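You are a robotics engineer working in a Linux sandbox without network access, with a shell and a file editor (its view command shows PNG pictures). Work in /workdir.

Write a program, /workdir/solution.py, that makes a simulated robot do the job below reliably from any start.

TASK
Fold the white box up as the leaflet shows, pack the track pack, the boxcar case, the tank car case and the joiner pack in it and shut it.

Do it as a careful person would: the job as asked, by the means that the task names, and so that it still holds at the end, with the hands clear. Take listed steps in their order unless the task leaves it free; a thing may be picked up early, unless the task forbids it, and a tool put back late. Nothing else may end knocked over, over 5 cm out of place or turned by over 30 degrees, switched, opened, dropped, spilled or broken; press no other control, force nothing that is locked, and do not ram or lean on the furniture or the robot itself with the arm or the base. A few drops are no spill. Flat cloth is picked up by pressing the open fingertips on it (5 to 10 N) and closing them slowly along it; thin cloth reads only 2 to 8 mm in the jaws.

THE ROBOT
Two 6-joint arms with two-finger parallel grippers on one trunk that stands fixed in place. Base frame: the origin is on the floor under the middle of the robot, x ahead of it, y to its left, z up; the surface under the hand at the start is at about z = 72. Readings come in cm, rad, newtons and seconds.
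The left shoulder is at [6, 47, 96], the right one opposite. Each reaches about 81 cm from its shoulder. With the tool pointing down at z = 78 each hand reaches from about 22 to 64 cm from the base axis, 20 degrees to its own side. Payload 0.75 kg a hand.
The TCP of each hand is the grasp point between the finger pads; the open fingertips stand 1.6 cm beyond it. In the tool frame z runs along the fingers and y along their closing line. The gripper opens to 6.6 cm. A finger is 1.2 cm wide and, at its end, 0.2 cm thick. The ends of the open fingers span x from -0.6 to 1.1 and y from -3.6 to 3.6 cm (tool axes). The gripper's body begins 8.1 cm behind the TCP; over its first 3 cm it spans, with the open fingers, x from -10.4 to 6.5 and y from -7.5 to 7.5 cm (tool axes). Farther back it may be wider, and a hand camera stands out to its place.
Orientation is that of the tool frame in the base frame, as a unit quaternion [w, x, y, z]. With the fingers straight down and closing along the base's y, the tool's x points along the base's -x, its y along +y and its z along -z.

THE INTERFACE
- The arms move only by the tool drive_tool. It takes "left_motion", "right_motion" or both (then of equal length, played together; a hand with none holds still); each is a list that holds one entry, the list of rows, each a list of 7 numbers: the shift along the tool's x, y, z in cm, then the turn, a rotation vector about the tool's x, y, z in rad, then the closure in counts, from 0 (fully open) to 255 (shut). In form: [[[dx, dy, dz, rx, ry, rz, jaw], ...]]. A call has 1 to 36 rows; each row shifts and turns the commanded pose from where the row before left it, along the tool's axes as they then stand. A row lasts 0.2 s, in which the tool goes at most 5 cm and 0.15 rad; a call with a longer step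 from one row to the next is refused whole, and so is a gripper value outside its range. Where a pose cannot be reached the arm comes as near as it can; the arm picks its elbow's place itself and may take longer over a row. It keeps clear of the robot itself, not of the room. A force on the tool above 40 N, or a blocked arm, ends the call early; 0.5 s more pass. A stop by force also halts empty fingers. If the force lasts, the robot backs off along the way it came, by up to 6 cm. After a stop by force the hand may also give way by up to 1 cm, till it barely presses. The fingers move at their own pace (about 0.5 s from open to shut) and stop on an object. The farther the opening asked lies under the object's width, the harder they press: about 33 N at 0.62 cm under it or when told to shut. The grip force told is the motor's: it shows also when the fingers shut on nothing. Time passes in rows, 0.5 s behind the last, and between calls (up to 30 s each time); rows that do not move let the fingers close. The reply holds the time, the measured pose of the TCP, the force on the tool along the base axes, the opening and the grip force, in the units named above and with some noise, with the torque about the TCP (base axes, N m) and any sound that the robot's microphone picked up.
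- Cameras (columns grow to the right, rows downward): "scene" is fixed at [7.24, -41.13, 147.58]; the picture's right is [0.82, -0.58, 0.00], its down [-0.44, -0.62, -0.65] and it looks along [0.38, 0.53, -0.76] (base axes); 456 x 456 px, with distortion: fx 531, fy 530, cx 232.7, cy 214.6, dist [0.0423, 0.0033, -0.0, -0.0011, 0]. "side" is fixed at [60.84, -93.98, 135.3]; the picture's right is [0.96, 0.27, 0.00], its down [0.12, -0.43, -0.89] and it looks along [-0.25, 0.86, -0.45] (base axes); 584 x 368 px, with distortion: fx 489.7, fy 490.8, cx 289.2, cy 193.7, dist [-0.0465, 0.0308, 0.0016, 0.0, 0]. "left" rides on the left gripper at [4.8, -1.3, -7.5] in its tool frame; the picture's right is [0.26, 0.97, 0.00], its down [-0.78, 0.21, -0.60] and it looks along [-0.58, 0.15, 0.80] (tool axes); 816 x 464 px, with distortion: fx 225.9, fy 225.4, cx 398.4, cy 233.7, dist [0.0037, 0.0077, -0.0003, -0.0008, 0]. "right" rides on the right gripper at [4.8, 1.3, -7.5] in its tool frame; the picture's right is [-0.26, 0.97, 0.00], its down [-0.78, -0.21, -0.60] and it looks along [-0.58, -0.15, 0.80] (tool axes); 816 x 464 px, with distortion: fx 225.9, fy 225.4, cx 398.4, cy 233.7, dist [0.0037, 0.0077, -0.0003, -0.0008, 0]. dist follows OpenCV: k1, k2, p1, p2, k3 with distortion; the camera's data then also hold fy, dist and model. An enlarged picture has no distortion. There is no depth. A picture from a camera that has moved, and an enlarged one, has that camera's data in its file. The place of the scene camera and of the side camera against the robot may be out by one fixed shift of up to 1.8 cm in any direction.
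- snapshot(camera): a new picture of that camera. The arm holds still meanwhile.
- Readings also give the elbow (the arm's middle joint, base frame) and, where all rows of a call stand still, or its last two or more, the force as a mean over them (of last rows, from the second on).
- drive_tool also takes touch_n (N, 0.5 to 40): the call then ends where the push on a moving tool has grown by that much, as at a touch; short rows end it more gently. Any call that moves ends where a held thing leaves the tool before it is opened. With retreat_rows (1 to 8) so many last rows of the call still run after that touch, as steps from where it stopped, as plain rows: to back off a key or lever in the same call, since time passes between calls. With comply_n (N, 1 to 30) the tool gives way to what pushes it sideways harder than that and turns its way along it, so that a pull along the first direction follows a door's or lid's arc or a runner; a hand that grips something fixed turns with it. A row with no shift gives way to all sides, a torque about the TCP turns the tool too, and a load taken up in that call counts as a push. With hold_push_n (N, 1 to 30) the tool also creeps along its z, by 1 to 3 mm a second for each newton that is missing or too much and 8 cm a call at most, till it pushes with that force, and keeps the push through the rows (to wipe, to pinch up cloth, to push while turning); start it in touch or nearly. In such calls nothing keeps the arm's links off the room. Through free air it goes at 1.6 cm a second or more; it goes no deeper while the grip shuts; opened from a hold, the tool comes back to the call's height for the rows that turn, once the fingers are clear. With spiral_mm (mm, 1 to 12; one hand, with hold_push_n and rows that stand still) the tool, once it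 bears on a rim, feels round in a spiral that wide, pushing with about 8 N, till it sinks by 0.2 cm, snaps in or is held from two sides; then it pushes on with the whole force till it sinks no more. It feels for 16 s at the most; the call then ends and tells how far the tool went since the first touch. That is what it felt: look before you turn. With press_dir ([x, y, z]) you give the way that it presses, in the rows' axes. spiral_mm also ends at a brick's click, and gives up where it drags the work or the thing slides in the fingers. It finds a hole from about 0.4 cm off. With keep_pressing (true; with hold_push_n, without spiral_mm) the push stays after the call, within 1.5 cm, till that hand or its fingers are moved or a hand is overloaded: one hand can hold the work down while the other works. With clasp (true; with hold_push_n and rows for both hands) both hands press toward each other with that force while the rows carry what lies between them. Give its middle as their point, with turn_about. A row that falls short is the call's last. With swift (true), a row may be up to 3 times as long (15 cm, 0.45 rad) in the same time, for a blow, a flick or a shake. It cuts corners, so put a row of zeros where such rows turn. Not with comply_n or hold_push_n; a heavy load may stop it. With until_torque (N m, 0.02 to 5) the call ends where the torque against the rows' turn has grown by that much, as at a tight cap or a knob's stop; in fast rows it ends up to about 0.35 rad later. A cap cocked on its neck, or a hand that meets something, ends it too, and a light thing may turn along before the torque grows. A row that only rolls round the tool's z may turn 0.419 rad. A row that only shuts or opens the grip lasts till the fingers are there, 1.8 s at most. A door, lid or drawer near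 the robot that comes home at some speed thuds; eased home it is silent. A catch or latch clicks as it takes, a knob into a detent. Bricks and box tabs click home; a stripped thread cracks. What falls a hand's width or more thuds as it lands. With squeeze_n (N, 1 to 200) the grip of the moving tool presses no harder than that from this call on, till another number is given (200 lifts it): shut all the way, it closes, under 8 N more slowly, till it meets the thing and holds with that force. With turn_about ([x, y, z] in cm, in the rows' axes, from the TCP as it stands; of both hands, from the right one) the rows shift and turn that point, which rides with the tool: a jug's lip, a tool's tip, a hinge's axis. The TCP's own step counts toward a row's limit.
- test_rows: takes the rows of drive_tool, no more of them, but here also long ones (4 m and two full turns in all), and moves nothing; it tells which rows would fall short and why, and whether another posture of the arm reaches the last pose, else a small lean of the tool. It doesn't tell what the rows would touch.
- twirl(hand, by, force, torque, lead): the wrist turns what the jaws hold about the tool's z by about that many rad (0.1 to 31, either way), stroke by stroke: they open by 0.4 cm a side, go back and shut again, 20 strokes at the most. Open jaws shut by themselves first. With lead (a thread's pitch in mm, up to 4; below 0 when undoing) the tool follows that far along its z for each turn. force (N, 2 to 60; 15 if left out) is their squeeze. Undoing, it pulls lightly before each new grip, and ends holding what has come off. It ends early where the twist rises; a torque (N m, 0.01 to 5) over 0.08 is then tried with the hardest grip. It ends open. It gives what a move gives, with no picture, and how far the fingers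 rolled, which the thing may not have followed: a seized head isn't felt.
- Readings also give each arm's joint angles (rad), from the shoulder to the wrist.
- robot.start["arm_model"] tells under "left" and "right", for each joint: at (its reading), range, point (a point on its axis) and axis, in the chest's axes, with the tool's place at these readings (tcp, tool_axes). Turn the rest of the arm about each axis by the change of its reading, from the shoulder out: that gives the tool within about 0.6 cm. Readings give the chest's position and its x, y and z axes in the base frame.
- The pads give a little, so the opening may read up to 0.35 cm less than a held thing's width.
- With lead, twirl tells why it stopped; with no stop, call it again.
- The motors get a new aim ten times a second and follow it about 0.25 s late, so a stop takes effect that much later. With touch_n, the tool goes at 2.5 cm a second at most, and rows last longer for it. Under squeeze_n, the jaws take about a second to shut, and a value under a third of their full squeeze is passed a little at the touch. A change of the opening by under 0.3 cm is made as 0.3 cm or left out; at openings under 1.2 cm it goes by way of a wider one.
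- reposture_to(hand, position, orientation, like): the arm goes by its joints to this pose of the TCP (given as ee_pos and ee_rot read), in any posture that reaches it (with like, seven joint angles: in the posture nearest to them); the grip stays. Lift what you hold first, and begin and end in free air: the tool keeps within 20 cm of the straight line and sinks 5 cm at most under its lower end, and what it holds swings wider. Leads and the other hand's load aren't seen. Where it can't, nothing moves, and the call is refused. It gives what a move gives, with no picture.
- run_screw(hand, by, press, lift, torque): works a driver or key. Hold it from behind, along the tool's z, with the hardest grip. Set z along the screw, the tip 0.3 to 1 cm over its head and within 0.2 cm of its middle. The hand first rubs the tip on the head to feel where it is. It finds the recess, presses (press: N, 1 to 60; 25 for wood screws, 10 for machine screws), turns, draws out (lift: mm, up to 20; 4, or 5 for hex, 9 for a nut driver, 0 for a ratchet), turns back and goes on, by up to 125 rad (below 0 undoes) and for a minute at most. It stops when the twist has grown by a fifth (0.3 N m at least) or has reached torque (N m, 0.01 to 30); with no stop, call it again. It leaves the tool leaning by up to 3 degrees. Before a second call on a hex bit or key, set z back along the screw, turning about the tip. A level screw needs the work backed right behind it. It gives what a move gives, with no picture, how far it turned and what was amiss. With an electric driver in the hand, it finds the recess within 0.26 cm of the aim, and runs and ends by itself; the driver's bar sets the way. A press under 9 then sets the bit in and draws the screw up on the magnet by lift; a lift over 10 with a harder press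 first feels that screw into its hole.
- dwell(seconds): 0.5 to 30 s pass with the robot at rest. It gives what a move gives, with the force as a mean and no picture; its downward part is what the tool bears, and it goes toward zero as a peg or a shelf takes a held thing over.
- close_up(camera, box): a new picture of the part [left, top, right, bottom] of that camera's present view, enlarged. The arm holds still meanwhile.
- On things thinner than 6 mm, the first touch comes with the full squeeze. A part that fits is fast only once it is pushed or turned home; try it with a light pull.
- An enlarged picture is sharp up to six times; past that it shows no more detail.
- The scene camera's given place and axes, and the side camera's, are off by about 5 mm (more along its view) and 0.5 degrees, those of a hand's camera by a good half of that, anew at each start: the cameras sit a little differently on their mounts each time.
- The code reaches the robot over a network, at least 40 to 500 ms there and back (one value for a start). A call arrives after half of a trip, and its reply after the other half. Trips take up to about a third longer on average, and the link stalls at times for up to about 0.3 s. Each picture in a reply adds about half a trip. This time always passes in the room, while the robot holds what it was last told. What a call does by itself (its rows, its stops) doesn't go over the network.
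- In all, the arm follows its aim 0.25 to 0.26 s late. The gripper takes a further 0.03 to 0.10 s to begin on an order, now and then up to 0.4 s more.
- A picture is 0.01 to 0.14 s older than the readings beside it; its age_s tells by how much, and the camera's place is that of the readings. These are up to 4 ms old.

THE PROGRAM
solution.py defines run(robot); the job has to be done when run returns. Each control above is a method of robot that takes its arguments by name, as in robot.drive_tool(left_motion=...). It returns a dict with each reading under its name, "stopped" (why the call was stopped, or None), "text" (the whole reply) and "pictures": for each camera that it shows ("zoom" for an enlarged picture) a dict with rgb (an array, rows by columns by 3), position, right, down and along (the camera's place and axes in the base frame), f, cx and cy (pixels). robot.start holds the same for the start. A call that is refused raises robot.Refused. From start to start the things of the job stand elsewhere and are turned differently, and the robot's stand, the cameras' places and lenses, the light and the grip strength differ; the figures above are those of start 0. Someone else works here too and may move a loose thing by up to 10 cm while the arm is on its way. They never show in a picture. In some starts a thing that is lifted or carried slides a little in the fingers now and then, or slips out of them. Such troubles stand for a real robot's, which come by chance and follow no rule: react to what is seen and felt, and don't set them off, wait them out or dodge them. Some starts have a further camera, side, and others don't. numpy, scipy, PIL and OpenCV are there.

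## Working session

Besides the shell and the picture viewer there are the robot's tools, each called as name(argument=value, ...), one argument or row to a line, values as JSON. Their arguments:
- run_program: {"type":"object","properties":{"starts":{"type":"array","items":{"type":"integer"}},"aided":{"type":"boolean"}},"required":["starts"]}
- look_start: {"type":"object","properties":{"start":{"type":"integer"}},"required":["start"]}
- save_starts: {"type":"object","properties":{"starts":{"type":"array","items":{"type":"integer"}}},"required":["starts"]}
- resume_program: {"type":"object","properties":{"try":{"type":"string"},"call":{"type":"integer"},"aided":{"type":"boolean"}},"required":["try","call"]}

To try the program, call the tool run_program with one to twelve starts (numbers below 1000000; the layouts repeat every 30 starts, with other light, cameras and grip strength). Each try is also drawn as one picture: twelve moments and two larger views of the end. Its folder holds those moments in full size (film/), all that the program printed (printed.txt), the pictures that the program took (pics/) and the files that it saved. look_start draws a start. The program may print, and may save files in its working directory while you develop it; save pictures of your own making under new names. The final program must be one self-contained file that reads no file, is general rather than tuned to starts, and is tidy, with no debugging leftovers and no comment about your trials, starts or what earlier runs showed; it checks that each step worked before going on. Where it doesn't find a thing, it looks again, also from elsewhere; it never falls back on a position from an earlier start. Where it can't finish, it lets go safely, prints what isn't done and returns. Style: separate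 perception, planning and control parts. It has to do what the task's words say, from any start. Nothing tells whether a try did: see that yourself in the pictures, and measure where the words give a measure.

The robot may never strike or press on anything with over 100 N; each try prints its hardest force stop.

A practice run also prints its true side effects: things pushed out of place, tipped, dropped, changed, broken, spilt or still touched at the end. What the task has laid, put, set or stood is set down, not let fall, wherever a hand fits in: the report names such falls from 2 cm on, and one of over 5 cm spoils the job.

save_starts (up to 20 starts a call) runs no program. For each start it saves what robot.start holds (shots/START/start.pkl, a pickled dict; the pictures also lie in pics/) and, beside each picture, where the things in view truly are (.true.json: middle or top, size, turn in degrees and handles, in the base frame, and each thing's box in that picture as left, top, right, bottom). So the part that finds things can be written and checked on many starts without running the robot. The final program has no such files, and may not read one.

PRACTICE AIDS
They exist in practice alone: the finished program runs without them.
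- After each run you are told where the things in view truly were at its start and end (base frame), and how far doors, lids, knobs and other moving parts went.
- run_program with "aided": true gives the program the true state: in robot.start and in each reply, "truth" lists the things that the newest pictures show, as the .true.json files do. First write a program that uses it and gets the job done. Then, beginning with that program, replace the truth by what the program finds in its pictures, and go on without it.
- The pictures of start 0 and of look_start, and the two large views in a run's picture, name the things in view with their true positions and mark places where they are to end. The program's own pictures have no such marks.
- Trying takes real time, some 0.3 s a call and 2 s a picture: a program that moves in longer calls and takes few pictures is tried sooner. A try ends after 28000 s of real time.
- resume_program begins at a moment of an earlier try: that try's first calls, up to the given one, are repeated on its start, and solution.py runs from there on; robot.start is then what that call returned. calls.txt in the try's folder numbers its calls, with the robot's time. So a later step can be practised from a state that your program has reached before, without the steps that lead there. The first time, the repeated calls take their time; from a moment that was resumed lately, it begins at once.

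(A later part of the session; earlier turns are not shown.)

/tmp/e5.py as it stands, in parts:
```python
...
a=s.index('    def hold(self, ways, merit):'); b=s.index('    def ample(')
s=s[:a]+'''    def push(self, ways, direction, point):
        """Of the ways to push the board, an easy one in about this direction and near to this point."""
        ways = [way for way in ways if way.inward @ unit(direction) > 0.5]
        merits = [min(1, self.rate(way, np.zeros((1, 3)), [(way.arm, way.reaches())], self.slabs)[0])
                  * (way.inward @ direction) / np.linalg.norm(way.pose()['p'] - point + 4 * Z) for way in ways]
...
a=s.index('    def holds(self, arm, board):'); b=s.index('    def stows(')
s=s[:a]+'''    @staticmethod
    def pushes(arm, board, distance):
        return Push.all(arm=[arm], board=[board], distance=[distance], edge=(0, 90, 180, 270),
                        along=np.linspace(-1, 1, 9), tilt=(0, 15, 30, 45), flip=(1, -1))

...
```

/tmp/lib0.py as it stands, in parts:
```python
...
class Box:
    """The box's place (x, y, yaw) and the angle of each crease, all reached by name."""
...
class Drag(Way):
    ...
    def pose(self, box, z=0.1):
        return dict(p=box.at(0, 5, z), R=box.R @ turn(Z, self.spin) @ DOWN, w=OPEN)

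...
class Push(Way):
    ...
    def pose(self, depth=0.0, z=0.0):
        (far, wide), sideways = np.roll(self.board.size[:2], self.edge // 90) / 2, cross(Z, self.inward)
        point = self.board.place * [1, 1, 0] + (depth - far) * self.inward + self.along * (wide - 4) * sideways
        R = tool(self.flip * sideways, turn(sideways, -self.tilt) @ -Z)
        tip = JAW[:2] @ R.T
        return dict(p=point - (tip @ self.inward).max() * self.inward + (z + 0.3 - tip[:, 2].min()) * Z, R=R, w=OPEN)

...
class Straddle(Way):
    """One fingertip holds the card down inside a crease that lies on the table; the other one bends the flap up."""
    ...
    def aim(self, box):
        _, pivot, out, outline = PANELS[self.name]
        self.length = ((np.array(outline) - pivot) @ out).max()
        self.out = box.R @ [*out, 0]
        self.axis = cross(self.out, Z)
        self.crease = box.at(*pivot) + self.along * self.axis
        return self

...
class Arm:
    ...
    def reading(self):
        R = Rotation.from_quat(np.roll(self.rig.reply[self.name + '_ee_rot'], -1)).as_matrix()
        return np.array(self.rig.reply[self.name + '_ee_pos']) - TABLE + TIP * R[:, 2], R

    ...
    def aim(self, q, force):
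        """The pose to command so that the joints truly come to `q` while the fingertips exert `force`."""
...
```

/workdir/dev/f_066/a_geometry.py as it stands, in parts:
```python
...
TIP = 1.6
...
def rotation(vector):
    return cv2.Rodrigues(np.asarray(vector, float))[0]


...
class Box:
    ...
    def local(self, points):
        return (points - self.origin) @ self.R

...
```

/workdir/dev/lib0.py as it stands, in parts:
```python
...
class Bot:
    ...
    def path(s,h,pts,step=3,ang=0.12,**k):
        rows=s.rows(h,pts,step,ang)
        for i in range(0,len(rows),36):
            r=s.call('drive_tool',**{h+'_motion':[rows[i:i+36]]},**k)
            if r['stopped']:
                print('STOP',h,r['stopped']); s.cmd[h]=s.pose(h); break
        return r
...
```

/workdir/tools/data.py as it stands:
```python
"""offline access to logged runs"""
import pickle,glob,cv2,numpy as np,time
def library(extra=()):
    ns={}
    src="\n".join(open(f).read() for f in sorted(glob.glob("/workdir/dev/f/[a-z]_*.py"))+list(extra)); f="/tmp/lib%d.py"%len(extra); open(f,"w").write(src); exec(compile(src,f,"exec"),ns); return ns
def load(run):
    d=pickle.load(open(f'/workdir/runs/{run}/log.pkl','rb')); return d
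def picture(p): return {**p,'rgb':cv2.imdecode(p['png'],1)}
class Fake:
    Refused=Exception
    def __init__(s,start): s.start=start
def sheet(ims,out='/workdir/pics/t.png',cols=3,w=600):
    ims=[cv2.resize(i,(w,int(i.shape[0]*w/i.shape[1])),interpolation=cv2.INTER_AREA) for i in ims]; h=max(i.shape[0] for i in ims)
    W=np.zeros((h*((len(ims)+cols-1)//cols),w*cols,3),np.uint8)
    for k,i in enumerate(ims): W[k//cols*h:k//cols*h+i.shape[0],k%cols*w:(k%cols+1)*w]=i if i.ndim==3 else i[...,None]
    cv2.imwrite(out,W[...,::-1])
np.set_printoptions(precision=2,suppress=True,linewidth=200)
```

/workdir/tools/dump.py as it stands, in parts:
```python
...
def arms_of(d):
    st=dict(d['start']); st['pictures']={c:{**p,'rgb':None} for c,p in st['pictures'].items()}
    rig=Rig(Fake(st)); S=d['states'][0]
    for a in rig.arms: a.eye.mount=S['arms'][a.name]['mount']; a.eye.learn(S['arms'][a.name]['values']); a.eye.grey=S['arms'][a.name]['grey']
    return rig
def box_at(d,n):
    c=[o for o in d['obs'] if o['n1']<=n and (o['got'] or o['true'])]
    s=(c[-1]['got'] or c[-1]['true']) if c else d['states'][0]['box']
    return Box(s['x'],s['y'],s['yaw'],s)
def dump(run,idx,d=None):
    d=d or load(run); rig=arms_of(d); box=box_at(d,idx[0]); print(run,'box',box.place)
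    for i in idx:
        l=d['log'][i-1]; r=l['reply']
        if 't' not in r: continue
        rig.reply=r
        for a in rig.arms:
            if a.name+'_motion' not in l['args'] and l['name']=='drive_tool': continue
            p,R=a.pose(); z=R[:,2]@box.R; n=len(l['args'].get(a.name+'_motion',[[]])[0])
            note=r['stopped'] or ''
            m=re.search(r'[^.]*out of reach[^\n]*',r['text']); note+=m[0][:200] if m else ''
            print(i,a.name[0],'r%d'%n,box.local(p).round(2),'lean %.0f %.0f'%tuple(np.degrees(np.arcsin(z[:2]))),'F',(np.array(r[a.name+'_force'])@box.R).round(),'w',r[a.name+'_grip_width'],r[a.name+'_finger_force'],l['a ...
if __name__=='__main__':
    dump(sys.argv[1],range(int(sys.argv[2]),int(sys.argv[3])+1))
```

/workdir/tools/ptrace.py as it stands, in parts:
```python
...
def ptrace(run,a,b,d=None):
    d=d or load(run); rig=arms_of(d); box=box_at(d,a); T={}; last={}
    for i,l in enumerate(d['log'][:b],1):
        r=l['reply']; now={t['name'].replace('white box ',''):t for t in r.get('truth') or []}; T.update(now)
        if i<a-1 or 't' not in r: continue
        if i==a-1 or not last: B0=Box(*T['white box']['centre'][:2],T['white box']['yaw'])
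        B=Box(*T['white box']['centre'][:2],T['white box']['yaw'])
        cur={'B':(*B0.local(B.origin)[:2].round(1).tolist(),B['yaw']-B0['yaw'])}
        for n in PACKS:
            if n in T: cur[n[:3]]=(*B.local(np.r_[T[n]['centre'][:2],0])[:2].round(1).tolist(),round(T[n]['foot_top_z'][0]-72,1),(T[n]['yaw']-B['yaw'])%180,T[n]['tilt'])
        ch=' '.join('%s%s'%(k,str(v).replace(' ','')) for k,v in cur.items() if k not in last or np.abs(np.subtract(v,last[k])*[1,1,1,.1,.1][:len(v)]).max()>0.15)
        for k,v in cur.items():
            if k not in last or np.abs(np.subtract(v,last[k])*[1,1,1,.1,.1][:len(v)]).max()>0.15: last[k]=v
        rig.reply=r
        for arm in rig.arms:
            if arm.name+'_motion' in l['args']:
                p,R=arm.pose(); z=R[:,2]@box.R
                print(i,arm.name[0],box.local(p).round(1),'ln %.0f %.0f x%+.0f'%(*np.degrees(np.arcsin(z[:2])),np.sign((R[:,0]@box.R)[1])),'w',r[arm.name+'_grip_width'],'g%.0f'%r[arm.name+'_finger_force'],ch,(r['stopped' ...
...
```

```bash
cd /workdir; export OMP_NUM_THREADS=1; sed -n '76,78p' runs/066_start72/diag.txt | cut -c1-130; python3 tools/ptrace.py 066_start72 743 748 | cut -c1-110; echo; grep -A2 '^#1448 t4237 carry' runs/066_start77/diag.txt | cut -c1-130;  python3 tools/ptrace.py 066_start77 1449 1455 | sed 's/tra(.*joi/joi/'; echo; grep -E '^#10(8[6-9]|9).* (carry|spot boxc)' runs/066_start76/diag.txt | cut -c1-130; python3 tools/ptrace.py 066_start76 1090 1096 | cut -c1-130;  echo; python3 tools/ptrace.py 066_start76 1176 1204 | sed 's/tra(.*joi/joi/' | cut -c1-130
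```

```text
#742 t2182 carry track pack right 30 0 1.8 1.8 [-5.  0.]
#745 t2202 spot track  1 0.82 0.6  [48.4 -9.7  0.1] err [-0.2  0.  -0.2] z [72.6, 74.4] tilt 0
#753 t2215 TROUBLE Trouble('the track pack is not in the jaws') ['fill:2365', 'advance:2336', 'stow:2307', 'carry:2553', 'carry:22
743 r [ 16.6 -20.   10.9] ln 26 5 x-1 w 5.84 g0 B(0.0,0.0,0.0) tra(16.1,-22.0,0.6,0.0,0) box(15.6,-35.9,0.6,1.
744 r [ 16.6 -21.6   8.4] ln 31 0 x-1 w 5.54 g0  
746 r [ 16.6 -21.5   5.2] ln 31 0 x-1 w 5.54 g0 tra(17.8,-19.5,0.6,0.0,0) 
747 r [ 16.2 -21.6   4.2] ln 30 0 x-1 w 5.54 g0  
748 r [ 15.9 -21.7   3.9] ln 30 -0 x-1 w 5.54 g0  

#1448 t4237 carry joiner pack left 30 8 0.9 0.9 [4.3  4.65]
#1453 t4262 spot joine  1 0.99 0.6  [51.7  2.3  1.9] err [-0.   0.   0.8] z [72.6, 74.6] tilt 0
#1459 t4273 TROUBLE Trouble('the joiner pack is not in the jaws') ['fill:2365', 'advance:2336', 'stow:2307', 'carry:2553', 'carry:
1449 r [  5.6 -39.8  26.3] ln 10 5 x+1 w 6.35 g0 B(0.0,0.0,0.0) joi(19.5,-10.2,0.6,178.0,0) 
1450 r [ -5.  -46.9  25.4] ln 1 1 x+1 w 6.35 g0  
1451 l [20.8  2.6 16.4] ln 7 -23 x-1 w 6.61 g0  
1452 l [ 19.7 -10.4   8.4] ln 6 -31 x-1 w 6.61 g0  
1454 l [ 19.7 -10.3   5. ] ln 7 -31 x-1 w 6.61 g0 joi(20.6,-20.1,0.6,179.0,0) 
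1455 l [ 19.4 -10.1   4. ] ln 6 -30 x-1 w 6.61 g0  

#1091 t3178 spot boxca  2 1.00 0.6  [ 42.2  -7.  -88. ] err [ 0.2 -0.2  0.3] z [72.6, 74.7] tilt 0
#1091 t3178 carry boxcar case right 30 0 1.6 1.4 [-0.15 -2.35]
#1093 t3185 spot boxca  1 0.83 0.6  [ 42.1  -7.2 -89.5] err [ 0.1 -0.3 -1.2] z [72.6, 74.7] tilt 0
1090 r [  2.7 -21.5  15.7] ln 25 -5 x-1 w 6.56 g0 B(0.0,0.0,0.0) tra(-4.8,0.4,0.2,91.0,0) box(3.1,-18.5,0.6,89.0,0) tan(10.1,-19.0
1092 r [  3.2 -18.6   7.4] ln 1 30 x-1 w 5.96 g0  
1094 r [  3.  -18.7   3.8] ln 1 30 x-1 w 5.96 g0 box(2.9,-21.5,0.6,89.0,0) 
1095 r [  3.  -18.7   3.9] ln 1 30 x-1 w 5.96 g0  
1096 r [  3.1 -18.6   1.9] ln 2 30 x-1 w 5.96 g0  

1176 r [ 24.6 -17.3   8. ] ln 25 17 x-1 w 6.6 g0 B(0.0,0.0,0.0) joi(24.4,-17.1,0.6,84.0,0) 
1178 r [ 24.3 -17.5   4.2] ln 24 17 x-1 w 3.61 g0  
1179 r [ 24.3 -17.5   3.7] ln 24 17 x-1 w 1.21 g0  
1180 r [ 24.3 -17.1   4. ] ln 24 17 x-1 w 0.99 g0  
1181 r [ 24.5 -17.    3.1] ln 25 17 x-1 w 0.99 g0  
1182 r [ 19.3 -21.5   1.1] ln 23 16 x-1 w 0.99 g0 joi(19.8,-18.1,0.6,126.0,90) 
1183 r [ 19.8 -21.6   4.8] ln 24 17 x-1 w 0.99 g0  
1184 r [ 21.1 -26.1  15.6] ln 21 12 x+1 w 6.6 g0  
1186 r [ 21.1 -13.9  16.3] ln 11 43 x+1 w 6.6 g0  
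1188 r [ 20.5 -18.    7.1] ln 24 17 x-1 w 6.6 g0  
1190 r [ 20.3 -17.9   4.3] ln 25 17 x-1 w 6.6 g0  
1191 r [ 20.1 -17.8   3.6] ln 24 16 x-1 w 6.6 g0  
1192 r [ 20.3 -17.6   3.8] ln 24 16 x-1 w 6.6 g0  
1193 r [ 20.3 -17.4   1.6] ln 24 17 x-1 w 6.6 g0  
1194 r [ 20.4 -17.6   1.3] ln 25 17 x-1 w 6.6 g0  
1195 r [ 20.2 -17.5   1.4] ln 24 17 x-1 w 6.6 g0  
1196 r [ 20.3 -17.4   1.6] ln 25 17 x-1 w 5.06 g19 joi(19.7,-17.9,0.6,127.0,90) 
1197 r [ 20.  -17.5   2.9] ln 24 17 x-1 w 5.06 g19 joi(19.5,-18.0,1.9,127.0,90) 
1198 r [  8.5 -13.1  12.1] ln -6 29 x-1 w 5.06 g19 joi(8.7,-13.9,11.2,14.0,90) 
1199 r [  8.8 -12.9   8.8] ln -6 29 x-1 w 5.06 g19 joi(8.9,-13.7,7.9,14.0,90) 
1200 r [  8.5 -13.1   8.3] ln -6 29 x-1 w 5.06 g19 joi(8.7,-13.9,7.4,14.0,90) 
1201 r [  8.4 -13.1   8.3] ln -7 29 x-1 w 5.06 g19 joi(8.5,-13.9,7.4,14.0,90) 
1202 r [  8.5 -13.1   2. ] ln -6 29 x-1 w 5.06 g19 joi(8.7,-13.9,1.1,14.0,90) 
1203 r [  8.6 -13.    1.5] ln -6 29 x-1 w 5.06 g19 joi(8.7,-13.8,0.6,14.0,90) 
1204 r [  8.6 -12.9   1.3] ln -6 29 x-1 w 5.74 g0  
```

```bash
cd /workdir; sed -n '/^class Slab/,$p' dev/f/b_perception.py
```

```text
class Slab:
    """A block that lies flat: its length, width and height, its colour (hue, leeway, strength) and where it rests."""

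    def __init__(self, size, colour=None, place=(0, 0, 0), base=0.0, clearness=0.0):
        self.size, self.colour, self.clearness = np.array(size, float), colour, clearness
        self.place, self.base, self.top = np.array(place, float), base, base + size[2]

    def at(self, place, base, clearness=0.0):
        return Slab(self.size, self.colour, place, base, clearness)

    def outside(self, points):
        """How far points lie outside the block, seen from above."""
        return (np.abs(Box(*self.place).local(points)[..., :2]) - self.size[:2] / 2).max(-1)

    def rim(self, grown=0.0):
        """Points round the top's border, moved outward by `grown`, in the block's own frame."""
        a, b = self.size[:2] / 2
        along, across = (np.linspace(-1, 1, int(4 * n) if n < 6 else 24) * (n - 0.3) for n in (a, b))
        return np.r_[grid(along, [-b - grown, b + grown], [self.top]), grid([-a - grown, a + grown], across, [self.top])]

    def outline(self):
        return placed(self.rim(), self.place[None])[0]

    def tint(self, view):
        """How much each pixel of a view has the block's colour."""
        hue, leeway, strength = self.colour
        red, green, blue = np.moveaxis(np.minimum(view.rgb / view.eye.grey, 245 / view.eye.grey.max()), 2, 0)
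        colour = (red - (green + blue) / 2 + 0.866j * (green - blue)) * np.exp(-1j * np.radians(hue))
        gate = np.clip(3 - 3 * np.abs(np.angle(colour, deg=True)) / leeway, 0, 1)
        return (np.clip(1.5 * np.abs(colour) / strength - 0.5, 0, 1) * gate).astype(np.float32)

    def find(self, views, base, near=None):
        """The block where the views show it, resting at height `base`, with how clearly they do (0 to 1)."""
        slab, tints = self.at(self.place, base), [self.tint(view) for view in views]
        if near is None:
            xs, ys = np.arange(12, 80, 0.5), np.arange(-50, 60, 0.5)
            cells = grid(xs, ys, [slab.top]).reshape(len(xs), len(ys), 3)
            mass = consensus([top_view(view, tint, cells) for view, tint in zip(views, tints)])
            near = cells.reshape(-1, 3)[ndimage.gaussian_filter(mass, self.size[0] / 2).argmax()] * [1, 1, 0]

        def scores(places, band):
            inner, outer = slab.rim(-band), slab.rim(band)
            each = [contrast(view, tint, inner, outer, places, self.size[2]) for view, tint in zip(views, tints)]
            return np.array(each) / len(inner)

        coarse = self.size[0] / 25 + 0.2
        places = around(near, (6 * coarse, 6 * coarse, 90), (coarse, coarse, 7.5))
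        places = around(places[scores(places, coarse).sum(0).argmax()], (coarse, coarse, 6), (0.1, 0.1, 1))
        each = scores(places, 0.2)
        total = each.sum(0)
        best = total >= total.max() - 0.01 * abs(total.max())
        return self.at(places[best].mean(0), base, each[:, total.argmax()].max())


PACKS = {'track pack': Slab((11.5, 3.2, 1.8), (54, 17, 0.55)),
         'boxcar case': Slab((7.8, 3.8, 2.1), (2, 21, 0.35)),
         'tank car case': Slab((7.8, 3.8, 2.1), (130, 65, 0.15)),
         'joiner pack': Slab((5.2, 3.6, 2.0), (220, 45, 0.25))}
BOARD = Slab((28.0, 15.0, 0.6), (30, 13, 0.4))


def find_pack(name, views, rests, near=None):
    """A pack on whichever of `rests` it lies, or else on the table."""
    place = PACKS[name].find(views, 0.3, near).place
    base = max([0] + [rest.top for rest in rests if rest.outside(place * [1, 1, 0]) < 0])
    return PACKS[name].find(views, base, place)


def find_leaflet(views, box):
    """The middle and the yaw of the leaflet's foot, which lies beyond the blank."""
    foot = grid([0], np.linspace(-21, 21, 29), [0])
    place, span, size = np.array([box['x'] + 28, 20, 0]), (18, 34, 24), (1, 2, 3)
    for band in (1.2, 0.8):
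        places = around(place, span, size)
        scores = sum(contrast(view, view.broad / 0.25, foot + band * (0.3 * X + Z), foot - band * X, places) for view in views)
        place, span, size = places[scores.argmax()], size, (0.25, 0.5, 0.5)
    return place


def find_table(views, box):
    """The x of the table's near edge and the y of the wall at its left end."""
    xs, ys = np.arange(8, 60, 0.25), np.arange(-20, 100, 0.5)
    cells = grid(xs, ys, [0]).reshape(len(xs), len(ys), 3)
    card = ndimage.binary_dilation(View.pick(PANEL_MAP, box.local(cells)[..., :2] * 20 + 800) < 255, iterations=6)
    light, warmth = (np.where(card, np.nan, [top_view(view, getattr(view, name), cells) for view in views])
                     for name in ('light', 'warmth'))
    step = np.abs(light[:, 3:] - light[:, :-3]) + 2 * np.abs(warmth[:, 3:] - warmth[:, :-3])
    across = consensus(np.minimum(step, 0.1))[:, ys < 60].mean(1)
    across -= ndimage.median_filter(across, 17)
    edge = xs[np.argmax(across * (xs[:-3] < box['x']))] + 0.4
    groove = np.minimum(light[..., 8:], light[..., :-8]) - light[..., 4:-4]
    along = consensus(np.clip(groove, -0.1, 0.1))[xs > edge].mean(0)
    return edge, ys[4:-4][np.argmax(along * (ys[4:-4] > box['y'] + 25))]
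```

```bash
cd /workdir; export OMP_NUM_THREADS=1; python3 tools/dump.py 066_start82 947 953 | cut -c1-100;  python3 tools/dump.py 066_start76 1178 1183 | cut -c1-100; grep -h RAKE runs/064*/diag.txt; echo; awk '/== raise the left side wall/{f=1} /== fold the ears/{f=0} f' runs/066_start77/diag.txt | grep -v ' obs ' | cut -c1-60 | awk '{printf "%s %s %s %s %s %s %s| ", $1,$3,$4,$5,$6,$7,$8}'; echo; awk '/== raise the left side wall/{f=1} /== fold the ears/{f=0} f' runs/066_start77/diag.txt | grep ' obs ' | awk '{printf "%s %s %s %s %s| ",$1,$9,$11,$13,$15}' | sed 's/([^)]*)//g'; echo; echo;  awk '/== fold the left wing/{f=1} /== fold the tuck/{f=0} f' runs/066_start76/diag.txt | grep -v ' obs ' | cut -c1-90 | awk '{printf "%s %s %s %s %s %s %s| ", $1,$3,$4,$5,$6,$7,$8}'; echo; awk '/== fold the left wing/{f=1} /== fold the tuck/{f=0} f' runs/066_start76/diag.txt | grep ' obs ' | awk '{printf "%s %s %s %s %s| ",$1,$9,$11,$13,$15}' | sed 's/([^)]*)//g'
```

```text
066_start82 box [38.6  12.28  0.87]
948 r r3 [ 23.82 -23.81   5.23] lean 26 16 F [2. 1. 2.] w 3.16 0.0   
949 r r1 [ 23.12 -23.9    4.19] lean 26 15 F [1. 1. 3.] w 0.92 0.0   
950 r r1 [ 22.91 -23.98   3.83] lean 25 15 F [-12.  -8.   3.] w 0.92 0.1   
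951 r r2 [ 22.95 -23.91   2.98] lean 25 15 F [-13.  -8.  17.] w 0.92 0.0   
952 r r18 [  8.22 -17.56   1.02] lean 24 13 F [ 9.  7. -4.] w 0.9 0.0   
953 r r2 [  8.14 -16.69   4.89] lean 25 15 F [ 7.  8. -5.] w 0.92 0.0   
066_start76 box [39.03 10.12 -0.56]
1178 r r3 [ 24.33 -17.51   4.17] lean 24 17 F [-6. -4.  2.] w 3.61 0.0   
1179 r r1 [ 24.27 -17.46   3.66] lean 24 17 F [-14. -12.   3.] w 1.21 0.1   
1180 r r1 [ 24.32 -17.08   3.96] lean 24 17 F [-14. -11.   2.] w 0.99 0.0   
1181 r r2 [ 24.51 -17.     3.07] lean 25 17 F [-12.  -9.  15.] w 0.99 0.1   
1182 r r8 [ 19.25 -21.54   1.12] lean 23 16 F [ 9.  9. -1.] w 0.99 0.1   
1183 r r2 [ 19.8  -21.55   4.76] lean 24 17 F [ 7.  5. -4.] w 0.99 0.1   
#934 t2835 RAKE boxcar case

#173 == raise the left side wall| #173 shift [41.71 28.3 3.81] [44.5 28.| #176 0.17     | #183 app looked again   | #209 lift ls l 0 1 True| #228 lift ls l 0 1 True| #352 shift [ 41.69 26.88 -12.41] [44.5| #355 0.25     | #361 app looked again   | #412 TROUBLE Trouble('the left side does not| #412 afresh     | #416 == raise the left side wall| #430 shift [42.19 27.14 -3.63] [44.5 28.| #433 0.25     | #439 app looked again   | #503 shift [42.5 27.63 -3.83] [44.5 28.| #506 0.25     | #513 app looked again   | #645 TROUBLE Trouble('the left side does not| #645 afresh     | #650 == raise the left side wall| #650 shift [ 41.14 26.92 -12.1 ]| #652 0.25     | #658 app looked again   | #712 shift [43.33 27.31 -0.15] [44.5 28.| #742 shift [45.93 28.18 6.27] [44.5 28.| #745 0.25     | #752 app looked again   | #805 shift [45.7 27.95 3.28] [44.5 28.| #808 0.25     | #815 app looked again   | 
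#181 41.8 28.3 4.1 | #193 44.8 28.1 5.1 | #213 x y yaw ls| #232 45.1 27.9 4.1 9.9| #247 46.2 28.1 4.1 24.1| #260 46.2 28.1 3.1 12.5| #273 45.3 27.7 0.1 12.1| #286 45.0 27.6 -1.9 11.8| #299 44.7 27.4 -3.9 11.7| #312 43.9 27.1 -5.9 11.5| #325 43.0 27.0 -7.9 11.4| #339 42.3 26.9 -9.9 11.5| #352 41.7 26.8 -11.9 11.5| #360 41.7 26.8 -11.9 | #373 44.7 27.9 5.1 | #386 44.3 27.6 3.1 11.4| #399 43.7 27.5 1.1 11.4| #412 43.0 27.4 -0.9 11.4| #416 43.0 27.4 -0.9 | #430 42.2 27.1 -3.9 11.4| #438 42.2 27.1 -3.9 | #450 44.8 27.9 5.1 | #464 44.3 28.0 3.1 11.3| #477 43.6 27.9 0.1 11.4| #490 43.0 27.6 -1.9 11.4| #503 42.5 27.6 -3.9 11.4| #511 42.5 27.6 -3.9 | #524 44.7 27.9 5.1 | #537 45.9 28.0 5.1 27.3| #550 46.0 28.3 4.1 13.4| #564 45.6 28.2 2.1 12.9| #577 45.1 27.9 0.1 12.6| #590 44.6 27.7 -1.9 12.2| #603 43.7 27.4 -5.9 12.1| #616 42.9 27.2 -7.9 12.1| #630 42.1 27.0 -10.9 12.1| #645 41.2 26.9 -11.9 11.9| #650 41.2 26.9 -11.9 | #657 41.2 26.9 -11.9 | #671 44.6 27.7 5.1 | #685 44.2 27.5 4.1 11.9| #699 43.9 27.4 2.1 11.9| #712 43.3 27.2 0.1 11.9| #728 44.7 27.9 5.1 | #742 46.0 28.1 6.1 29.3| #750 46.0 28.1 6.1 | #765 44.6 27.6 5.1 | #779 45.1 27.9 5.1 13.7| #792 44.7 27.9 3.1 13.2| #805 45.7 27.9 3.1 29.8| #813 45.7 27.9 3.1 | #828 44.7 27.7 5.1 | #840 45.2 27.6 5.1 50.1| #858 45.9 27.6 5.1 86.4| 

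#569 == fold the left wing | #569 shift [38.36 11.84 11.29] [ 38.5| #603 lift llw l 0 1 False| #615 lift llw l 0 1 True| #634 lift llw l 0 1 True| #745 shift [ 41.03 22.41 -14.17] [| #820 TROUBLE Trouble('the left lid wing does| #820 afresh     | #825 == fold the left wing 1| #854 shift [ 41.13 31.04 -14.36] [| #881 TROUBLE Trouble('stopped in row 6 (left| #881 afresh     | #888 == fold the left wing 2| #902 shift [ 40.86 31.86 -25.66] [| #929 shift [ 40.42 31.69 -25.07] [| 
#585 38.7 20.4 -25.3 | #619 39.1 20.2 -25.3 4.7| #638 39.3 20.1 -25.3 13.5| #651 39.3 20.6 -23.3 9.3| #665 39.9 20.3 -25.3 25.5| #678 40.2 20.9 -22.3 13.5| #690 40.5 21.2 -21.3 12.6| #703 40.6 21.4 -19.3 12.2| #716 40.7 21.8 -18.3 12.0| #731 40.9 22.3 -16.3 11.8| #745 41.1 22.6 -14.3 11.8| #761 40.2 28.4 -25.3 | #774 40.4 28.8 -23.3 11.8| #788 40.5 29.2 -21.3 11.8| #804 40.7 29.4 -20.3 11.7| #820 40.8 30.0 -18.3 11.7| #825 40.8 30.0 -18.3 | #840 41.0 30.4 -16.3 11.7| #854 41.2 31.2 -14.3 11.7| #869 40.1 32.1 -25.3 | #888 40.2 32.4 -24.3 12.0| #902 40.8 32.1 -26.3 31.4| #916 40.3 31.9 -25.3 | #929 40.5 31.9 -25.3 58.5| #943 40.2 32.1 -25.3 | #958 40.5 32.0 -25.3 100.7| 
```

```bash
cd /workdir; export OMP_NUM_THREADS=1; head -32 runs/066_start82/diag.txt | grep -E 'abut|board|survey|TROUBLE' | cut -c1-190; python3 - <<'EOF'
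import sys; sys.path.insert(0,'/workdir/tools')
from dump import *
d=load('066_start82'); rig=arms_of(d); T={}
for i,l in enumerate(d['log'][:100],1):
    r=l['reply']; T.update({t['name']:t for t in r.get('truth') or []})
    if i>58 and 'left_motion' in l['args']:
        rig.reply=r; p,R=rig.left.pose()
        if p[2]<3: print(i,p.round(2),R[:,2].round(2),np.round(r['left_force']),T['packing board']['centre'],T['packing board']['yaw'])
EOF
```

```text
#55 t228 survey [48.46 26.33 21.04] [48.7 25.7 20. ] edge 31.6 wall 79.5 [75.71 27.5  -2.  ] {'boar': [52.1, -7.8, -17.5], 'trac': [55.2, -8.8, 74.7], 'boxc': [41.9, -4.6, 75.0], 'tank': [48
#57 t239 abut left 270 -1.0 30 1 [44.83  2.51  0.75]
#77 t299 spot board  2 0.47 0.0  [ 52.  -8. -17.] err [-0.3 -0.1 89. ] z [72.0, 72.6] tilt 0
#81 t308 TROUBLE Trouble('the board did not give way') ['make_room:2190']
#87 t331 abut left 270 -1.0 30 1 [44.66  2.22  0.75]
#107 t398 spot board  2 0.46 0.0  [ 52.1  -8.3 -16. ] err [-0.3 -0.1 90. ] z [72.0, 72.6] tilt 0
#111 t406 TROUBLE Trouble('the board did not give way') ['make_room:2190']
#117 t430 abut left 270 -1.0 30 1 [44.56  1.79  0.75]
#136 t494 spot board  2 0.41 0.0  [ 52.1  -8.5 -16. ] err [-0.3 -0.1 89. ] z [72.0, 72.6] tilt 0
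60 [45.29  3.12  1.67] [-0.15 -0.48 -0.86] [-8.  7.  4.] [51.8, -8.4, 72.3] -108.0
61 [45.28  3.26  1.35] [-0.15 -0.48 -0.87] [ 9. -8. -3.] [51.8, -8.4, 72.3] -108.0
62 [45.    3.59  1.18] [-0.15 -0.47 -0.87] [11. -8. -6.] [51.8, -8.4, 72.3] -108.0
63 [45.12  2.82  0.96] [-0.14 -0.48 -0.87] [-10.   9.   4.] [51.8, -8.4, 72.3] -108.0
64 [44.96  2.83  0.77] [-0.15 -0.48 -0.87] [-8.  8.  4.] [51.8, -8.4, 72.3] -108.0
65 [44.81  2.63  0.79] [-0.15 -0.47 -0.87] [-7.  7.  3.] [51.8, -8.4, 72.3] -108.0
66 [44.15 -0.93  1.06] [-0.15 -0.47 -0.87] [-8. 10.  6.] [51.9, -8.7, 72.3] -107.0
90 [45.14  2.86  1.65] [-0.14 -0.48 -0.87] [-9.  7.  4.] [51.9, -8.6, 72.3] -107.0
91 [45.17  3.    1.43] [-0.14 -0.48 -0.87] [ 7. -6. -4.] [51.9, -8.6, 72.3] -107.0
92 [44.75  3.31  1.09] [-0.15 -0.48 -0.87] [10. -9. -7.] [51.9, -8.6, 72.3] -107.0
93 [44.77  2.39  0.94] [-0.14 -0.48 -0.87] [-10.   9.   3.] [51.9, -8.6, 72.3] -107.0
94 [44.66  2.3   0.78] [-0.15 -0.48 -0.86] [ 1. -1.  2.] [51.9, -8.6, 72.3] -107.0
95 [44.66  2.35  0.79] [-0.15 -0.48 -0.86] [-9.  9.  3.] [51.9, -8.6, 72.3] -107.0
96 [44.3  -0.68  1.08] [-0.14 -0.48 -0.87] [-6.  9.  6.] [52.0, -8.9, 72.3] -107.0
```

```bash
cd /workdir; export OMP_NUM_THREADS=1; cat > tools/rtrace.py <<'EOF'
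"""rtrace.py run first last flap : both fingertips against the true crease, roll, force, true angle"""
import sys; sys.path.insert(0,'/workdir/tools')
from dump import *
def rtrace(run,a,b,name,d=None,show=True):
    d=d or load(run); rig=arms_of(d); box=box_at(d,a); T={}; way=Straddle(name=name,along=0,flip=1).aim(box); B0=None; out=[]
    for i,l in enumerate(d['log'][:b],1):
        r=l['reply']; T.update({t['name'].replace('white box ',''):t for t in r.get('truth') or []})
        if i<a or 't' not in r or l['name']!='drive_tool': continue
        B=Box(*T['white box']['centre'][:2],T['white box']['yaw']); B0=B0 or B; rig.reply=r
        for arm in rig.arms:
            if arm.name+'_motion' in l['args']:
                p,R=arm.pose(); y=R[:,1]*np.sign(R[:,1]@way.out); w=arm.width
                if p[2]>4: continue
                f=lambda q:'(%.2f %.2f)'%((q-way.crease)@way.out,q[2])
                F=np.array(r[arm.name+'_force'])
                if show: print(i,'r%d'%len(l['args'][arm.name+'_motion'][0]),'in',f(p-y*w/2),'out',f(p+y*w/2),'roll %.1f side %.1f'%(np.degrees(np.arcsin(y[2])),np.degrees(np.arcsin(R[:,2]@way.axis))),'w %.2f g%.0f'%(w,r[arm.name+'_finger_force']),'F %.0f %.0f %.0f'%(F@way.out,F@way.axis,F[2]),'ang',T[name]['now'],'moved %.1f %.1f'%((B.origin-B0.origin)@way.out,(B.origin-B0.origin)@way.axis))
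if __name__=='__main__': rtrace(sys.argv[1],int(sys.argv[2]),int(sys.argv[3]),sys.argv[4])
EOF
python3 tools/rtrace.py 066_start77 233 246 'left side'; echo; python3 tools/rtrace.py 066_start77 248 259 'left side'; echo;  python3 tools/rtrace.py 066_start77 261 272 'left side'; echo; python3 tools/rtrace.py 066_start77 287 298 'left side'; echo; python3 tools/rtrace.py 066_start76 666 677 'left lid wing'; echo; python3 tools/rtrace.py 066_start76 691 702 'left lid wing'
```

```text
235 r6 in (-1.51 1.15) out (5.10 1.22) roll 0.6 side -1.2 w 6.61 g0 F 5 2 2 ang 9.9 moved 0.0 0.0
236 r1 in (-1.15 0.69) out (5.46 0.89) roll 1.8 side -0.2 w 6.61 g0 F 4 2 4 ang 7.6 moved 0.2 0.1
237 r1 in (-0.92 0.54) out (5.68 0.79) roll 2.2 side 0.0 w 6.61 g0 F 0 -1 1 ang 7.6 moved 0.2 0.1
238 r2 in (-0.92 0.17) out (5.60 0.39) roll 2.0 side 0.0 w 6.52 g0 F 6 5 27 ang 7.6 moved 0.2 0.1
239 r1 in (-0.93 0.17) out (5.59 0.39) roll 2.0 side 0.0 w 6.52 g0 F 6 5 25 ang 7.6 moved 0.1 0.1
240 r4 in (-1.00 0.16) out (5.30 0.41) roll 2.3 side 0.2 w 6.30 g9 F 11 7 27 ang 8.1 moved 0.1 0.0
241 r13 in (-0.55 0.34) out (3.01 4.01) roll 45.9 side 0.5 w 5.11 g2 F 10 4 14 ang 52.4 moved -0.5 0.1
242 r12 in (-0.48 0.33) out (2.83 3.79) roll 46.1 side 0.6 w 4.79 g0 F -1 1 2 ang 24.3 moved -0.8 0.0
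243 r11 in (-0.95 0.54) out (5.64 0.64) roll 0.9 side 0.3 w 6.59 g0 F -5 -4 -7 ang 24.1 moved -1.1 0.1

250 r6 in (-1.93 1.21) out (4.66 1.31) roll 0.9 side -0.5 w 6.59 g0 F 5 2 4 ang 12.3 moved -0.4 0.1
251 r1 in (-1.63 0.69) out (4.96 0.88) roll 1.7 side -0.7 w 6.59 g0 F -2 -2 4 ang 7.7 moved -0.2 0.2
252 r1 in (-1.42 0.59) out (5.16 0.81) roll 1.9 side 0.1 w 6.59 g0 F -0 0 3 ang 6.9 moved -0.0 0.2
253 r2 in (-1.31 0.20) out (5.23 0.41) roll 1.8 side 0.2 w 6.55 g0 F 5 5 22 ang 2.3 moved 0.1 0.2
254 r4 in (-1.28 0.19) out (4.10 0.33) roll 1.5 side 0.2 w 5.38 g0 F 5 3 17 ang 2.0 moved 0.1 0.1
255 r13 in (-1.29 0.30) out (1.86 3.48) roll 45.3 side 0.3 w 4.48 g0 F 7 3 15 ang 12.5 moved 0.2 0.1
256 r12 in (-1.43 0.53) out (5.03 0.64) roll 0.9 side 0.1 w 6.46 g0 F -6 -3 -4 ang 4.9 moved 0.0 0.0

263 r6 in (-1.69 1.21) out (4.77 1.29) roll 0.7 side -0.6 w 6.46 g0 F 5 1 4 ang 12.3 moved 0.0 0.0
264 r1 in (-1.12 0.74) out (5.34 0.95) roll 1.8 side -0.4 w 6.46 g0 F -1 0 3 ang 8.7 moved 0.6 -0.2
265 r1 in (-0.82 0.57) out (5.63 0.80) roll 2.1 side -0.1 w 6.46 g0 F -2 -1 2 ang 7.1 moved 0.9 -0.2
266 r2 in (-0.72 0.17) out (5.69 0.42) roll 2.2 side 0.4 w 6.41 g0 F 5 4 23 ang 2.8 moved 1.0 -0.0
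267 r4 in (-0.73 0.17) out (4.60 0.37) roll 2.1 side 0.5 w 5.33 g0 F 8 5 21 ang 3.0 moved 1.0 -0.1
268 r13 in (-0.79 0.30) out (2.53 3.69) roll 45.6 side 0.5 w 4.75 g0 F 8 4 17 ang 12.1 moved 1.0 -0.1
269 r12 in (-0.89 0.77) out (5.68 0.90) roll 1.1 side -0.1 w 6.57 g0 F -5 -2 -5 ang 7.9 moved 0.9 -0.4

289 r6 in (-1.51 1.29) out (5.04 1.35) roll 0.6 side -0.7 w 6.55 g0 F 4 2 2 ang 11.8 moved 0.0 0.0
290 r1 in (-1.23 0.70) out (5.31 0.89) roll 1.7 side -0.1 w 6.55 g0 F 3 3 2 ang 7.7 moved 0.1 -0.0
291 r1 in (-0.90 0.51) out (5.64 0.75) roll 2.1 side 0.1 w 6.55 g0 F -2 -0 2 ang 6.2 moved 0.4 -0.0
292 r2 in (-0.79 0.16) out (5.75 0.42) roll 2.3 side 0.4 w 6.55 g0 F 5 5 25 ang 2.8 moved 0.5 -0.0
293 r4 in (-0.79 0.15) out (4.32 0.33) roll 2.0 side 0.4 w 5.11 g0 F 5 4 23 ang 2.5 moved 0.5 -0.1
294 r13 in (-0.85 0.21) out (2.65 3.78) roll 45.6 side 0.3 w 4.99 g0 F 10 3 18 ang 11.6 moved 0.5 -0.1
295 r12 in (-1.02 0.46) out (5.57 0.60) roll 1.2 side 0.3 w 6.59 g0 F -6 -3 -4 ang 4.1 moved 0.3 -0.2

668 r6 in (-2.78 1.11) out (3.73 1.21) roll 0.8 side -0.2 w 6.51 g1 F 7 -1 4 ang 13.5 moved 0.0 0.0
669 r1 in (-2.39 0.83) out (4.10 0.97) roll 1.2 side 0.3 w 6.49 g0 F -2 -0 3 ang 10.2 moved 0.1 0.2
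670 r1 in (-2.06 0.67) out (4.43 0.88) roll 1.8 side 0.0 w 6.49 g0 F -2 -1 3 ang 9.7 moved 0.1 0.5
671 r2 in (-1.83 0.30) out (4.58 0.52) roll 2.0 side 0.1 w 6.42 g0 F 3 -0 23 ang 3.2 moved 0.2 0.6
672 r4 in (-1.82 0.32) out (3.61 0.48) roll 1.6 side 0.0 w 5.43 g0 F 2 -0 20 ang 3.2 moved 0.2 0.6
673 r13 in (-1.82 0.40) out (0.77 3.04) roll 45.6 side -0.1 w 3.70 g0 F 9 -2 16 ang 13.5 moved 0.3 0.5
674 r12 in (-1.89 0.60) out (4.62 0.72) roll 1.1 side -0.3 w 6.51 g0 F -7 1 -4 ang 6.5 moved -0.0 0.7

693 r6 in (-2.51 1.22) out (3.91 1.28) roll 0.5 side 0.0 w 6.42 g0 F 6 -1 3 ang 12.6 moved 0.0 0.0
694 r1 in (-1.97 0.76) out (4.44 0.95) roll 1.7 side -0.1 w 6.42 g0 F -2 -0 4 ang 8.3 moved 0.2 0.2
695 r1 in (-1.80 0.64) out (4.62 0.84) roll 1.7 side -0.1 w 6.42 g0 F -2 1 4 ang 6.9 moved 0.2 0.2
696 r2 in (-1.63 0.31) out (4.75 0.51) roll 1.8 side 0.1 w 6.38 g0 F 2 -0 25 ang 2.8 moved 0.2 0.2
697 r4 in (-1.65 0.35) out (3.74 0.50) roll 1.6 side 0.2 w 5.39 g0 F 5 -0 24 ang 2.7 moved 0.2 0.2
698 r13 in (-1.65 0.36) out (1.18 3.26) roll 45.7 side 0.5 w 4.05 g0 F 8 -1 16 ang 12.1 moved 0.2 0.2
699 r12 in (-1.65 0.58) out (4.77 0.72) roll 1.3 side -0.2 w 6.42 g0 F -5 1 -5 ang 5.5 moved -0.0 0.2
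```

```bash
cd /workdir; export OMP_NUM_THREADS=1; python3 - <<'EOF'
import sys; sys.path.insert(0,'/workdir/tools')
from dump import *
for run,n in (('066_start72',859),('066_start77',1338)):
    d=load(run); rig=arms_of(d); box=box_at(d,n); rig.reply=d['log'][n-2]['reply']; a=rig.right
    p,R=a.reading(); p=p-TIP*R[:,2]; print(run,np.round(rig.reply['right_joint angles'],2),np.round(d['log'][n-1]['reply']['right_joint angles'],2),np.round(d['log'][n]['reply']['right_joint angles'],2))
    p0,R0=p,R
    for k,row in enumerate(d['log'][n-1]['args']['right_motion'][0]):
        p=p+R@row[:3]; R=R@rotation(np.array(row[3:6])); 
        ends=[box.local(p+TIP*R[:,2]+R@R0.T@(s*5.75*(box.R@X))-0.8*Z).round(1) for s in(1,-1)]
        if k%3==2: print(k,box.local(p+TIP*R[:,2]).round(1),(R[:,2]@box.R).round(2),*ends)
EOF
sed -n 1,226p dev/f/a_geometry.py | sed -n '/^class Kinematics/,/^# ====/p' | head -90
```

```text
066_start72 [ 0.89  0.91  0.    1.25 -0.68  0.7  -1.84] [1.12 0.76 0.   1.22 0.11 0.7  1.95] [1.16 0.76 0.   1.22 0.22 0.68 2.57]
2 [ 17.6 -16.9  10.1] [ 0.55  0.02 -0.83] [ 23.3 -16.9   9.4] [ 11.8 -16.8   9.2]
5 [ 16.2 -15.4  12. ] [ 0.53  0.06 -0.85] [ 21.8 -16.6  11. ] [ 10.6 -14.2  11.5]
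8 [ 14.5 -13.8  11.6] [ 0.49  0.1  -0.86] [ 19.4 -16.5   9.7] [  9.5 -11.   11.9]
11 [ 12.7 -12.2  11.2] [ 0.45  0.14 -0.88] [ 16.4 -15.9   8.2] [ 8.9 -8.4 12.6]
14 [ 10.8 -10.6  11. ] [ 0.41  0.19 -0.89] [ 13.  -14.8   6.8] [ 8.7 -6.4 13.5]
17 [ 9.  -9.1 10.7] [ 0.37  0.23 -0.9 ] [  9.3 -12.9   5.7] [ 8.6 -5.2 14.2]
20 [ 7.1 -7.6 10.6] [ 0.33  0.27 -0.91] [  5.7 -10.5   5. ] [ 8.5 -4.7 14.6]
23 [ 5.2 -6.2 10.6] [ 0.29  0.31 -0.91] [ 2.3 -7.5  5. ] [ 8.  -4.8 14.5]
26 [ 3.2 -4.8 10.6] [ 0.24  0.35 -0.91] [-0.6 -4.4  5.5] [ 7.1 -5.2 14. ]
29 [ 1.3 -3.4 10.6] [ 0.2   0.38 -0.9 ] [-2.8 -1.2  6.5] [ 5.4 -5.6 13.2]
32 [-0.6 -2.1 10.8] [ 0.16  0.42 -0.89] [-4.2  1.7  7.7] [ 3.  -6.  12.3]
35 [-2.6 -0.9 11. ] [ 0.12  0.45 -0.88] [-5.1  4.1  9. ] [-0.1 -5.9 11.4]
066_start77 [ 0.86  0.98  0.    1.12 -0.55  0.7  -2.13] [1.11 0.77 0.   1.2  0.15 0.73 1.77] [1.16 0.76 0.   1.23 0.27 0.71 2.52]
2 [ 19.8 -15.7   9.5] [ 0.52  0.07 -0.85] [ 25.6 -15.8   8.8] [ 14.1 -15.7   8.7]
5 [ 18.2 -14.6  11.1] [ 0.49  0.1  -0.87] [ 23.8 -15.8   9.9] [ 12.6 -13.4  10.6]
8 [ 16.3 -13.   10.8] [ 0.45  0.14 -0.88] [ 21.2 -15.8   8.7] [ 11.4 -10.3  11.2]
11 [ 14.4 -11.5  10.5] [ 0.41  0.18 -0.89] [ 18.1 -15.3   7.4] [10.8 -7.7 12. ]
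14 [ 12.5 -10.1  10.3] [ 0.37  0.21 -0.9 ] [ 14.5 -14.3   6.1] [10.6 -5.9 12.9]
17 [10.6 -8.7 10.1] [ 0.33  0.25 -0.91] [ 10.7 -12.6   5.1] [10.5 -4.8 13.6]
20 [ 8.6 -7.4 10.1] [ 0.29  0.28 -0.91] [  6.9 -10.3   4.6] [10.3 -4.5 13.9]
23 [ 6.6 -6.1 10. ] [ 0.25  0.32 -0.91] [ 3.4 -7.5  4.7] [ 9.8 -4.7 13.8]
26 [ 4.6 -4.9 10. ] [ 0.21  0.35 -0.91] [ 0.5 -4.5  5.2] [ 8.7 -5.3 13.2]
29 [ 2.6 -3.8 10.1] [ 0.17  0.38 -0.91] [-1.7 -1.5  6.2] [ 6.9 -6.  12.4]
32 [ 0.5 -2.7 10.2] [ 0.13  0.41 -0.9 ] [-3.2  1.2  7.4] [ 4.3 -6.5 11.5]
35 [-1.5 -1.6 10.4] [ 0.09  0.44 -0.89] [-4.   3.4  8.6] [ 1.1 -6.7 10.6]
class Kinematics:
    """One arm: waist, shoulder, elbow and a spherical wrist. Joint angles are always those that the arm reads."""

    JOINTS = [0, 1, 3, 4, 5, 6]

    def __init__(self, model, chest):
        at, points = np.array(model['at'])[self.JOINTS], np.array(model['point'])[self.JOINTS] + chest
        self.range = np.array(model['range'])[self.JOINTS]
        self.shoulder, self.lean, self.offsets = points[1], np.eye(3), np.zeros(6)
        self.sign = np.sign(model['axis'][0][2])
        self.upper, self.fore = np.linalg.norm(points[2] - points[1]), np.linalg.norm(points[4] - points[2])
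        self.hand = np.linalg.norm(np.array(model['tcp']) + chest - points[4]) + TIP
        self.crook = np.arccos((points[2] - points[1])[2] / self.upper) - at[1]
        self.range[2], self.range[4, 0] = (self.crook + 0.15, 2.78), 0.2

    def skewed(self, offsets, shift, lean):
        """The same arm with its joints' zeros off, and its base shifted and leaning."""
        arm = copy.copy(self)
        arm.offsets, arm.shoulder, arm.lean = offsets, self.shoulder + shift, rotation([*lean, 0])
        return arm

    def chain(self, q):
        """The hand's pose, and a point on each joint's axis with that axis."""
        q, spin = q + self.offsets, Z * self.sign
        waist = self.lean @ rotation(spin * q[0])
        fore = waist @ rotation(Y * (q[1] + q[2]))
        rolled = fore @ rotation(spin * q[3])
        R = rolled @ rotation(Y * q[4]) @ rotation(spin * q[5])
        elbow = self.shoulder + self.upper * (waist @ rotation(Y * (q[1] + self.crook)))[:, 2]
        wrist = elbow + self.fore * fore[:, 2]
        points = np.array([self.shoulder, self.shoulder, elbow, wrist, wrist, wrist])
        axes = np.array([spin, waist[:, 1], waist[:, 1], fore @ spin, rolled[:, 1], R @ spin])
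        return wrist + self.hand * R[:, 2], R, points, axes

    def forward(self, q):
        return self.chain(q)[:2]

    def inverse(self, p, R):
        """Joint angles with the elbow up, for one pose or a stack of them; nan where out of reach."""
        d, R = (p - self.hand * R[..., 2] - self.shoulder) @ self.lean, self.lean.T @ R
        r = np.linalg.norm(d, axis=-1)
        azimuth, dip = np.arctan2(d[..., 1], d[..., 0]), np.arccos(d[..., 2] / r)
        with np.errstate(invalid='ignore'):
            up = dip - np.arccos((r * r + self.upper ** 2 - self.fore ** 2) / (2 * r * self.upper))
            fore = dip + np.arccos((r * r + self.fore ** 2 - self.upper ** 2) / (2 * r * self.fore))
        ca, sa, cf, sf = (a[..., None] for a in (np.cos(azimuth), np.sin(azimuth), np.cos(fore), np.sin(fore)))
        out = ca * R[..., 0, :] + sa * R[..., 1, :]
        wx, wy, wz = cf * out - sf * R[..., 2, :], ca * R[..., 1, :] - sa * R[..., 0, :], sf * out + cf * R[..., 2, :]
        return np.stack([self.sign * azimuth, up - self.crook, fore - up + self.crook,
                         self.sign * np.arctan2(wy[..., 2], wx[..., 2]), np.arccos(np.clip(wz[..., 2], -1, 1)),
                         self.sign * np.arctan2(wz[..., 1], -wz[..., 0])], -1) - self.offsets

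    def margin(self, q):
        """How far the joints are from their limits, from the stretched elbow and from the straight wrist."""
        return np.nan_to_num(np.minimum(q - self.range[:, 0], self.range[:, 1] - q).min(-1), nan=-1.0)

    def slack(self, q):
        """How much farther the arm could stretch."""
        return np.nan_to_num((self.upper + self.fore) * (0.9995 - np.cos((q[..., 2] - self.crook) / 2)))


def mirror(outline):
    return [(-u, v) for u, v in outline]


def both(half):
    return half + mirror(half)[::-1]


# The blank: u runs across it, v toward the lid. Each panel: its parent, a point on its crease, the way from the
# crease out over the panel, and its outline.
SIDE = [(9.1, -8.22), (14.35, -8.22), (14.35, 8.22), (9.1, 8.22)]
FRONT_EAR = [(9.37, -8.22), (14.2, -8.22), (14.2, -12.3), (13.2, -14.3), (9.37, -14.3)]
BACK_EAR = [(9.37, 8.22), (14.2, 8.22), (14.2, 12.0), (13.2, 13.9), (9.37, 13.9)]
WING = [(8.8, 14.1), (9.8, 14.4), (10.7, 15.0), (12.0, 16.5), (13.45, 19.0), (13.45, 27.85), (8.8, 29.6)]
PANELS = {
    'floor': (None, (0, 0), (1, 0), both([(9.1, -8.45), (9.1, 8.45)])),
    'right side': ('floor', (9.1, 0), (1, 0), SIDE),
    'left side': ('floor', (-9.1, 0), (-1, 0), mirror(SIDE)),
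    'right front ear': ('right side', (11.8, -8.22), (0, -1), FRONT_EAR),
    'left front ear': ('left side', (-11.8, -8.22), (0, -1), mirror(FRONT_EAR)),
    'right back ear': ('right side', (11.8, 8.22), (0, 1), BACK_EAR),
    'left back ear': ('left side', (-11.8, 8.22), (0, 1), mirror(BACK_EAR)),
    'front wall': ('floor', (0, -8.45), (0, -1), both([(9.22, -8.45), (9.22, -13.65)])),
    'wall top': ('front wall', (0, -13.65), (0, -1), both([(8.93, -13.65), (8.93, -14.13)])),
    'inner wall': ('wall top', (0, -14.13), (0, -1),
                   both([(8.9, -14.13), (8.6, -19.28), (6.8, -19.28), (6.6, -19.47), (3.5, -19.47), (3.3, -19.28)])),
    'back wall': ('floor', (0, 8.45), (0, 1), both([(9.22, 8.45), (9.22, 13.69)])),
    'lid': ('back wall', (0, 13.69), (0, 1), both([(8.8, 13.69), (8.8, 30.0)])),
    'right lid wing': ('lid', (8.8, 23), (1, 0), WING),
```

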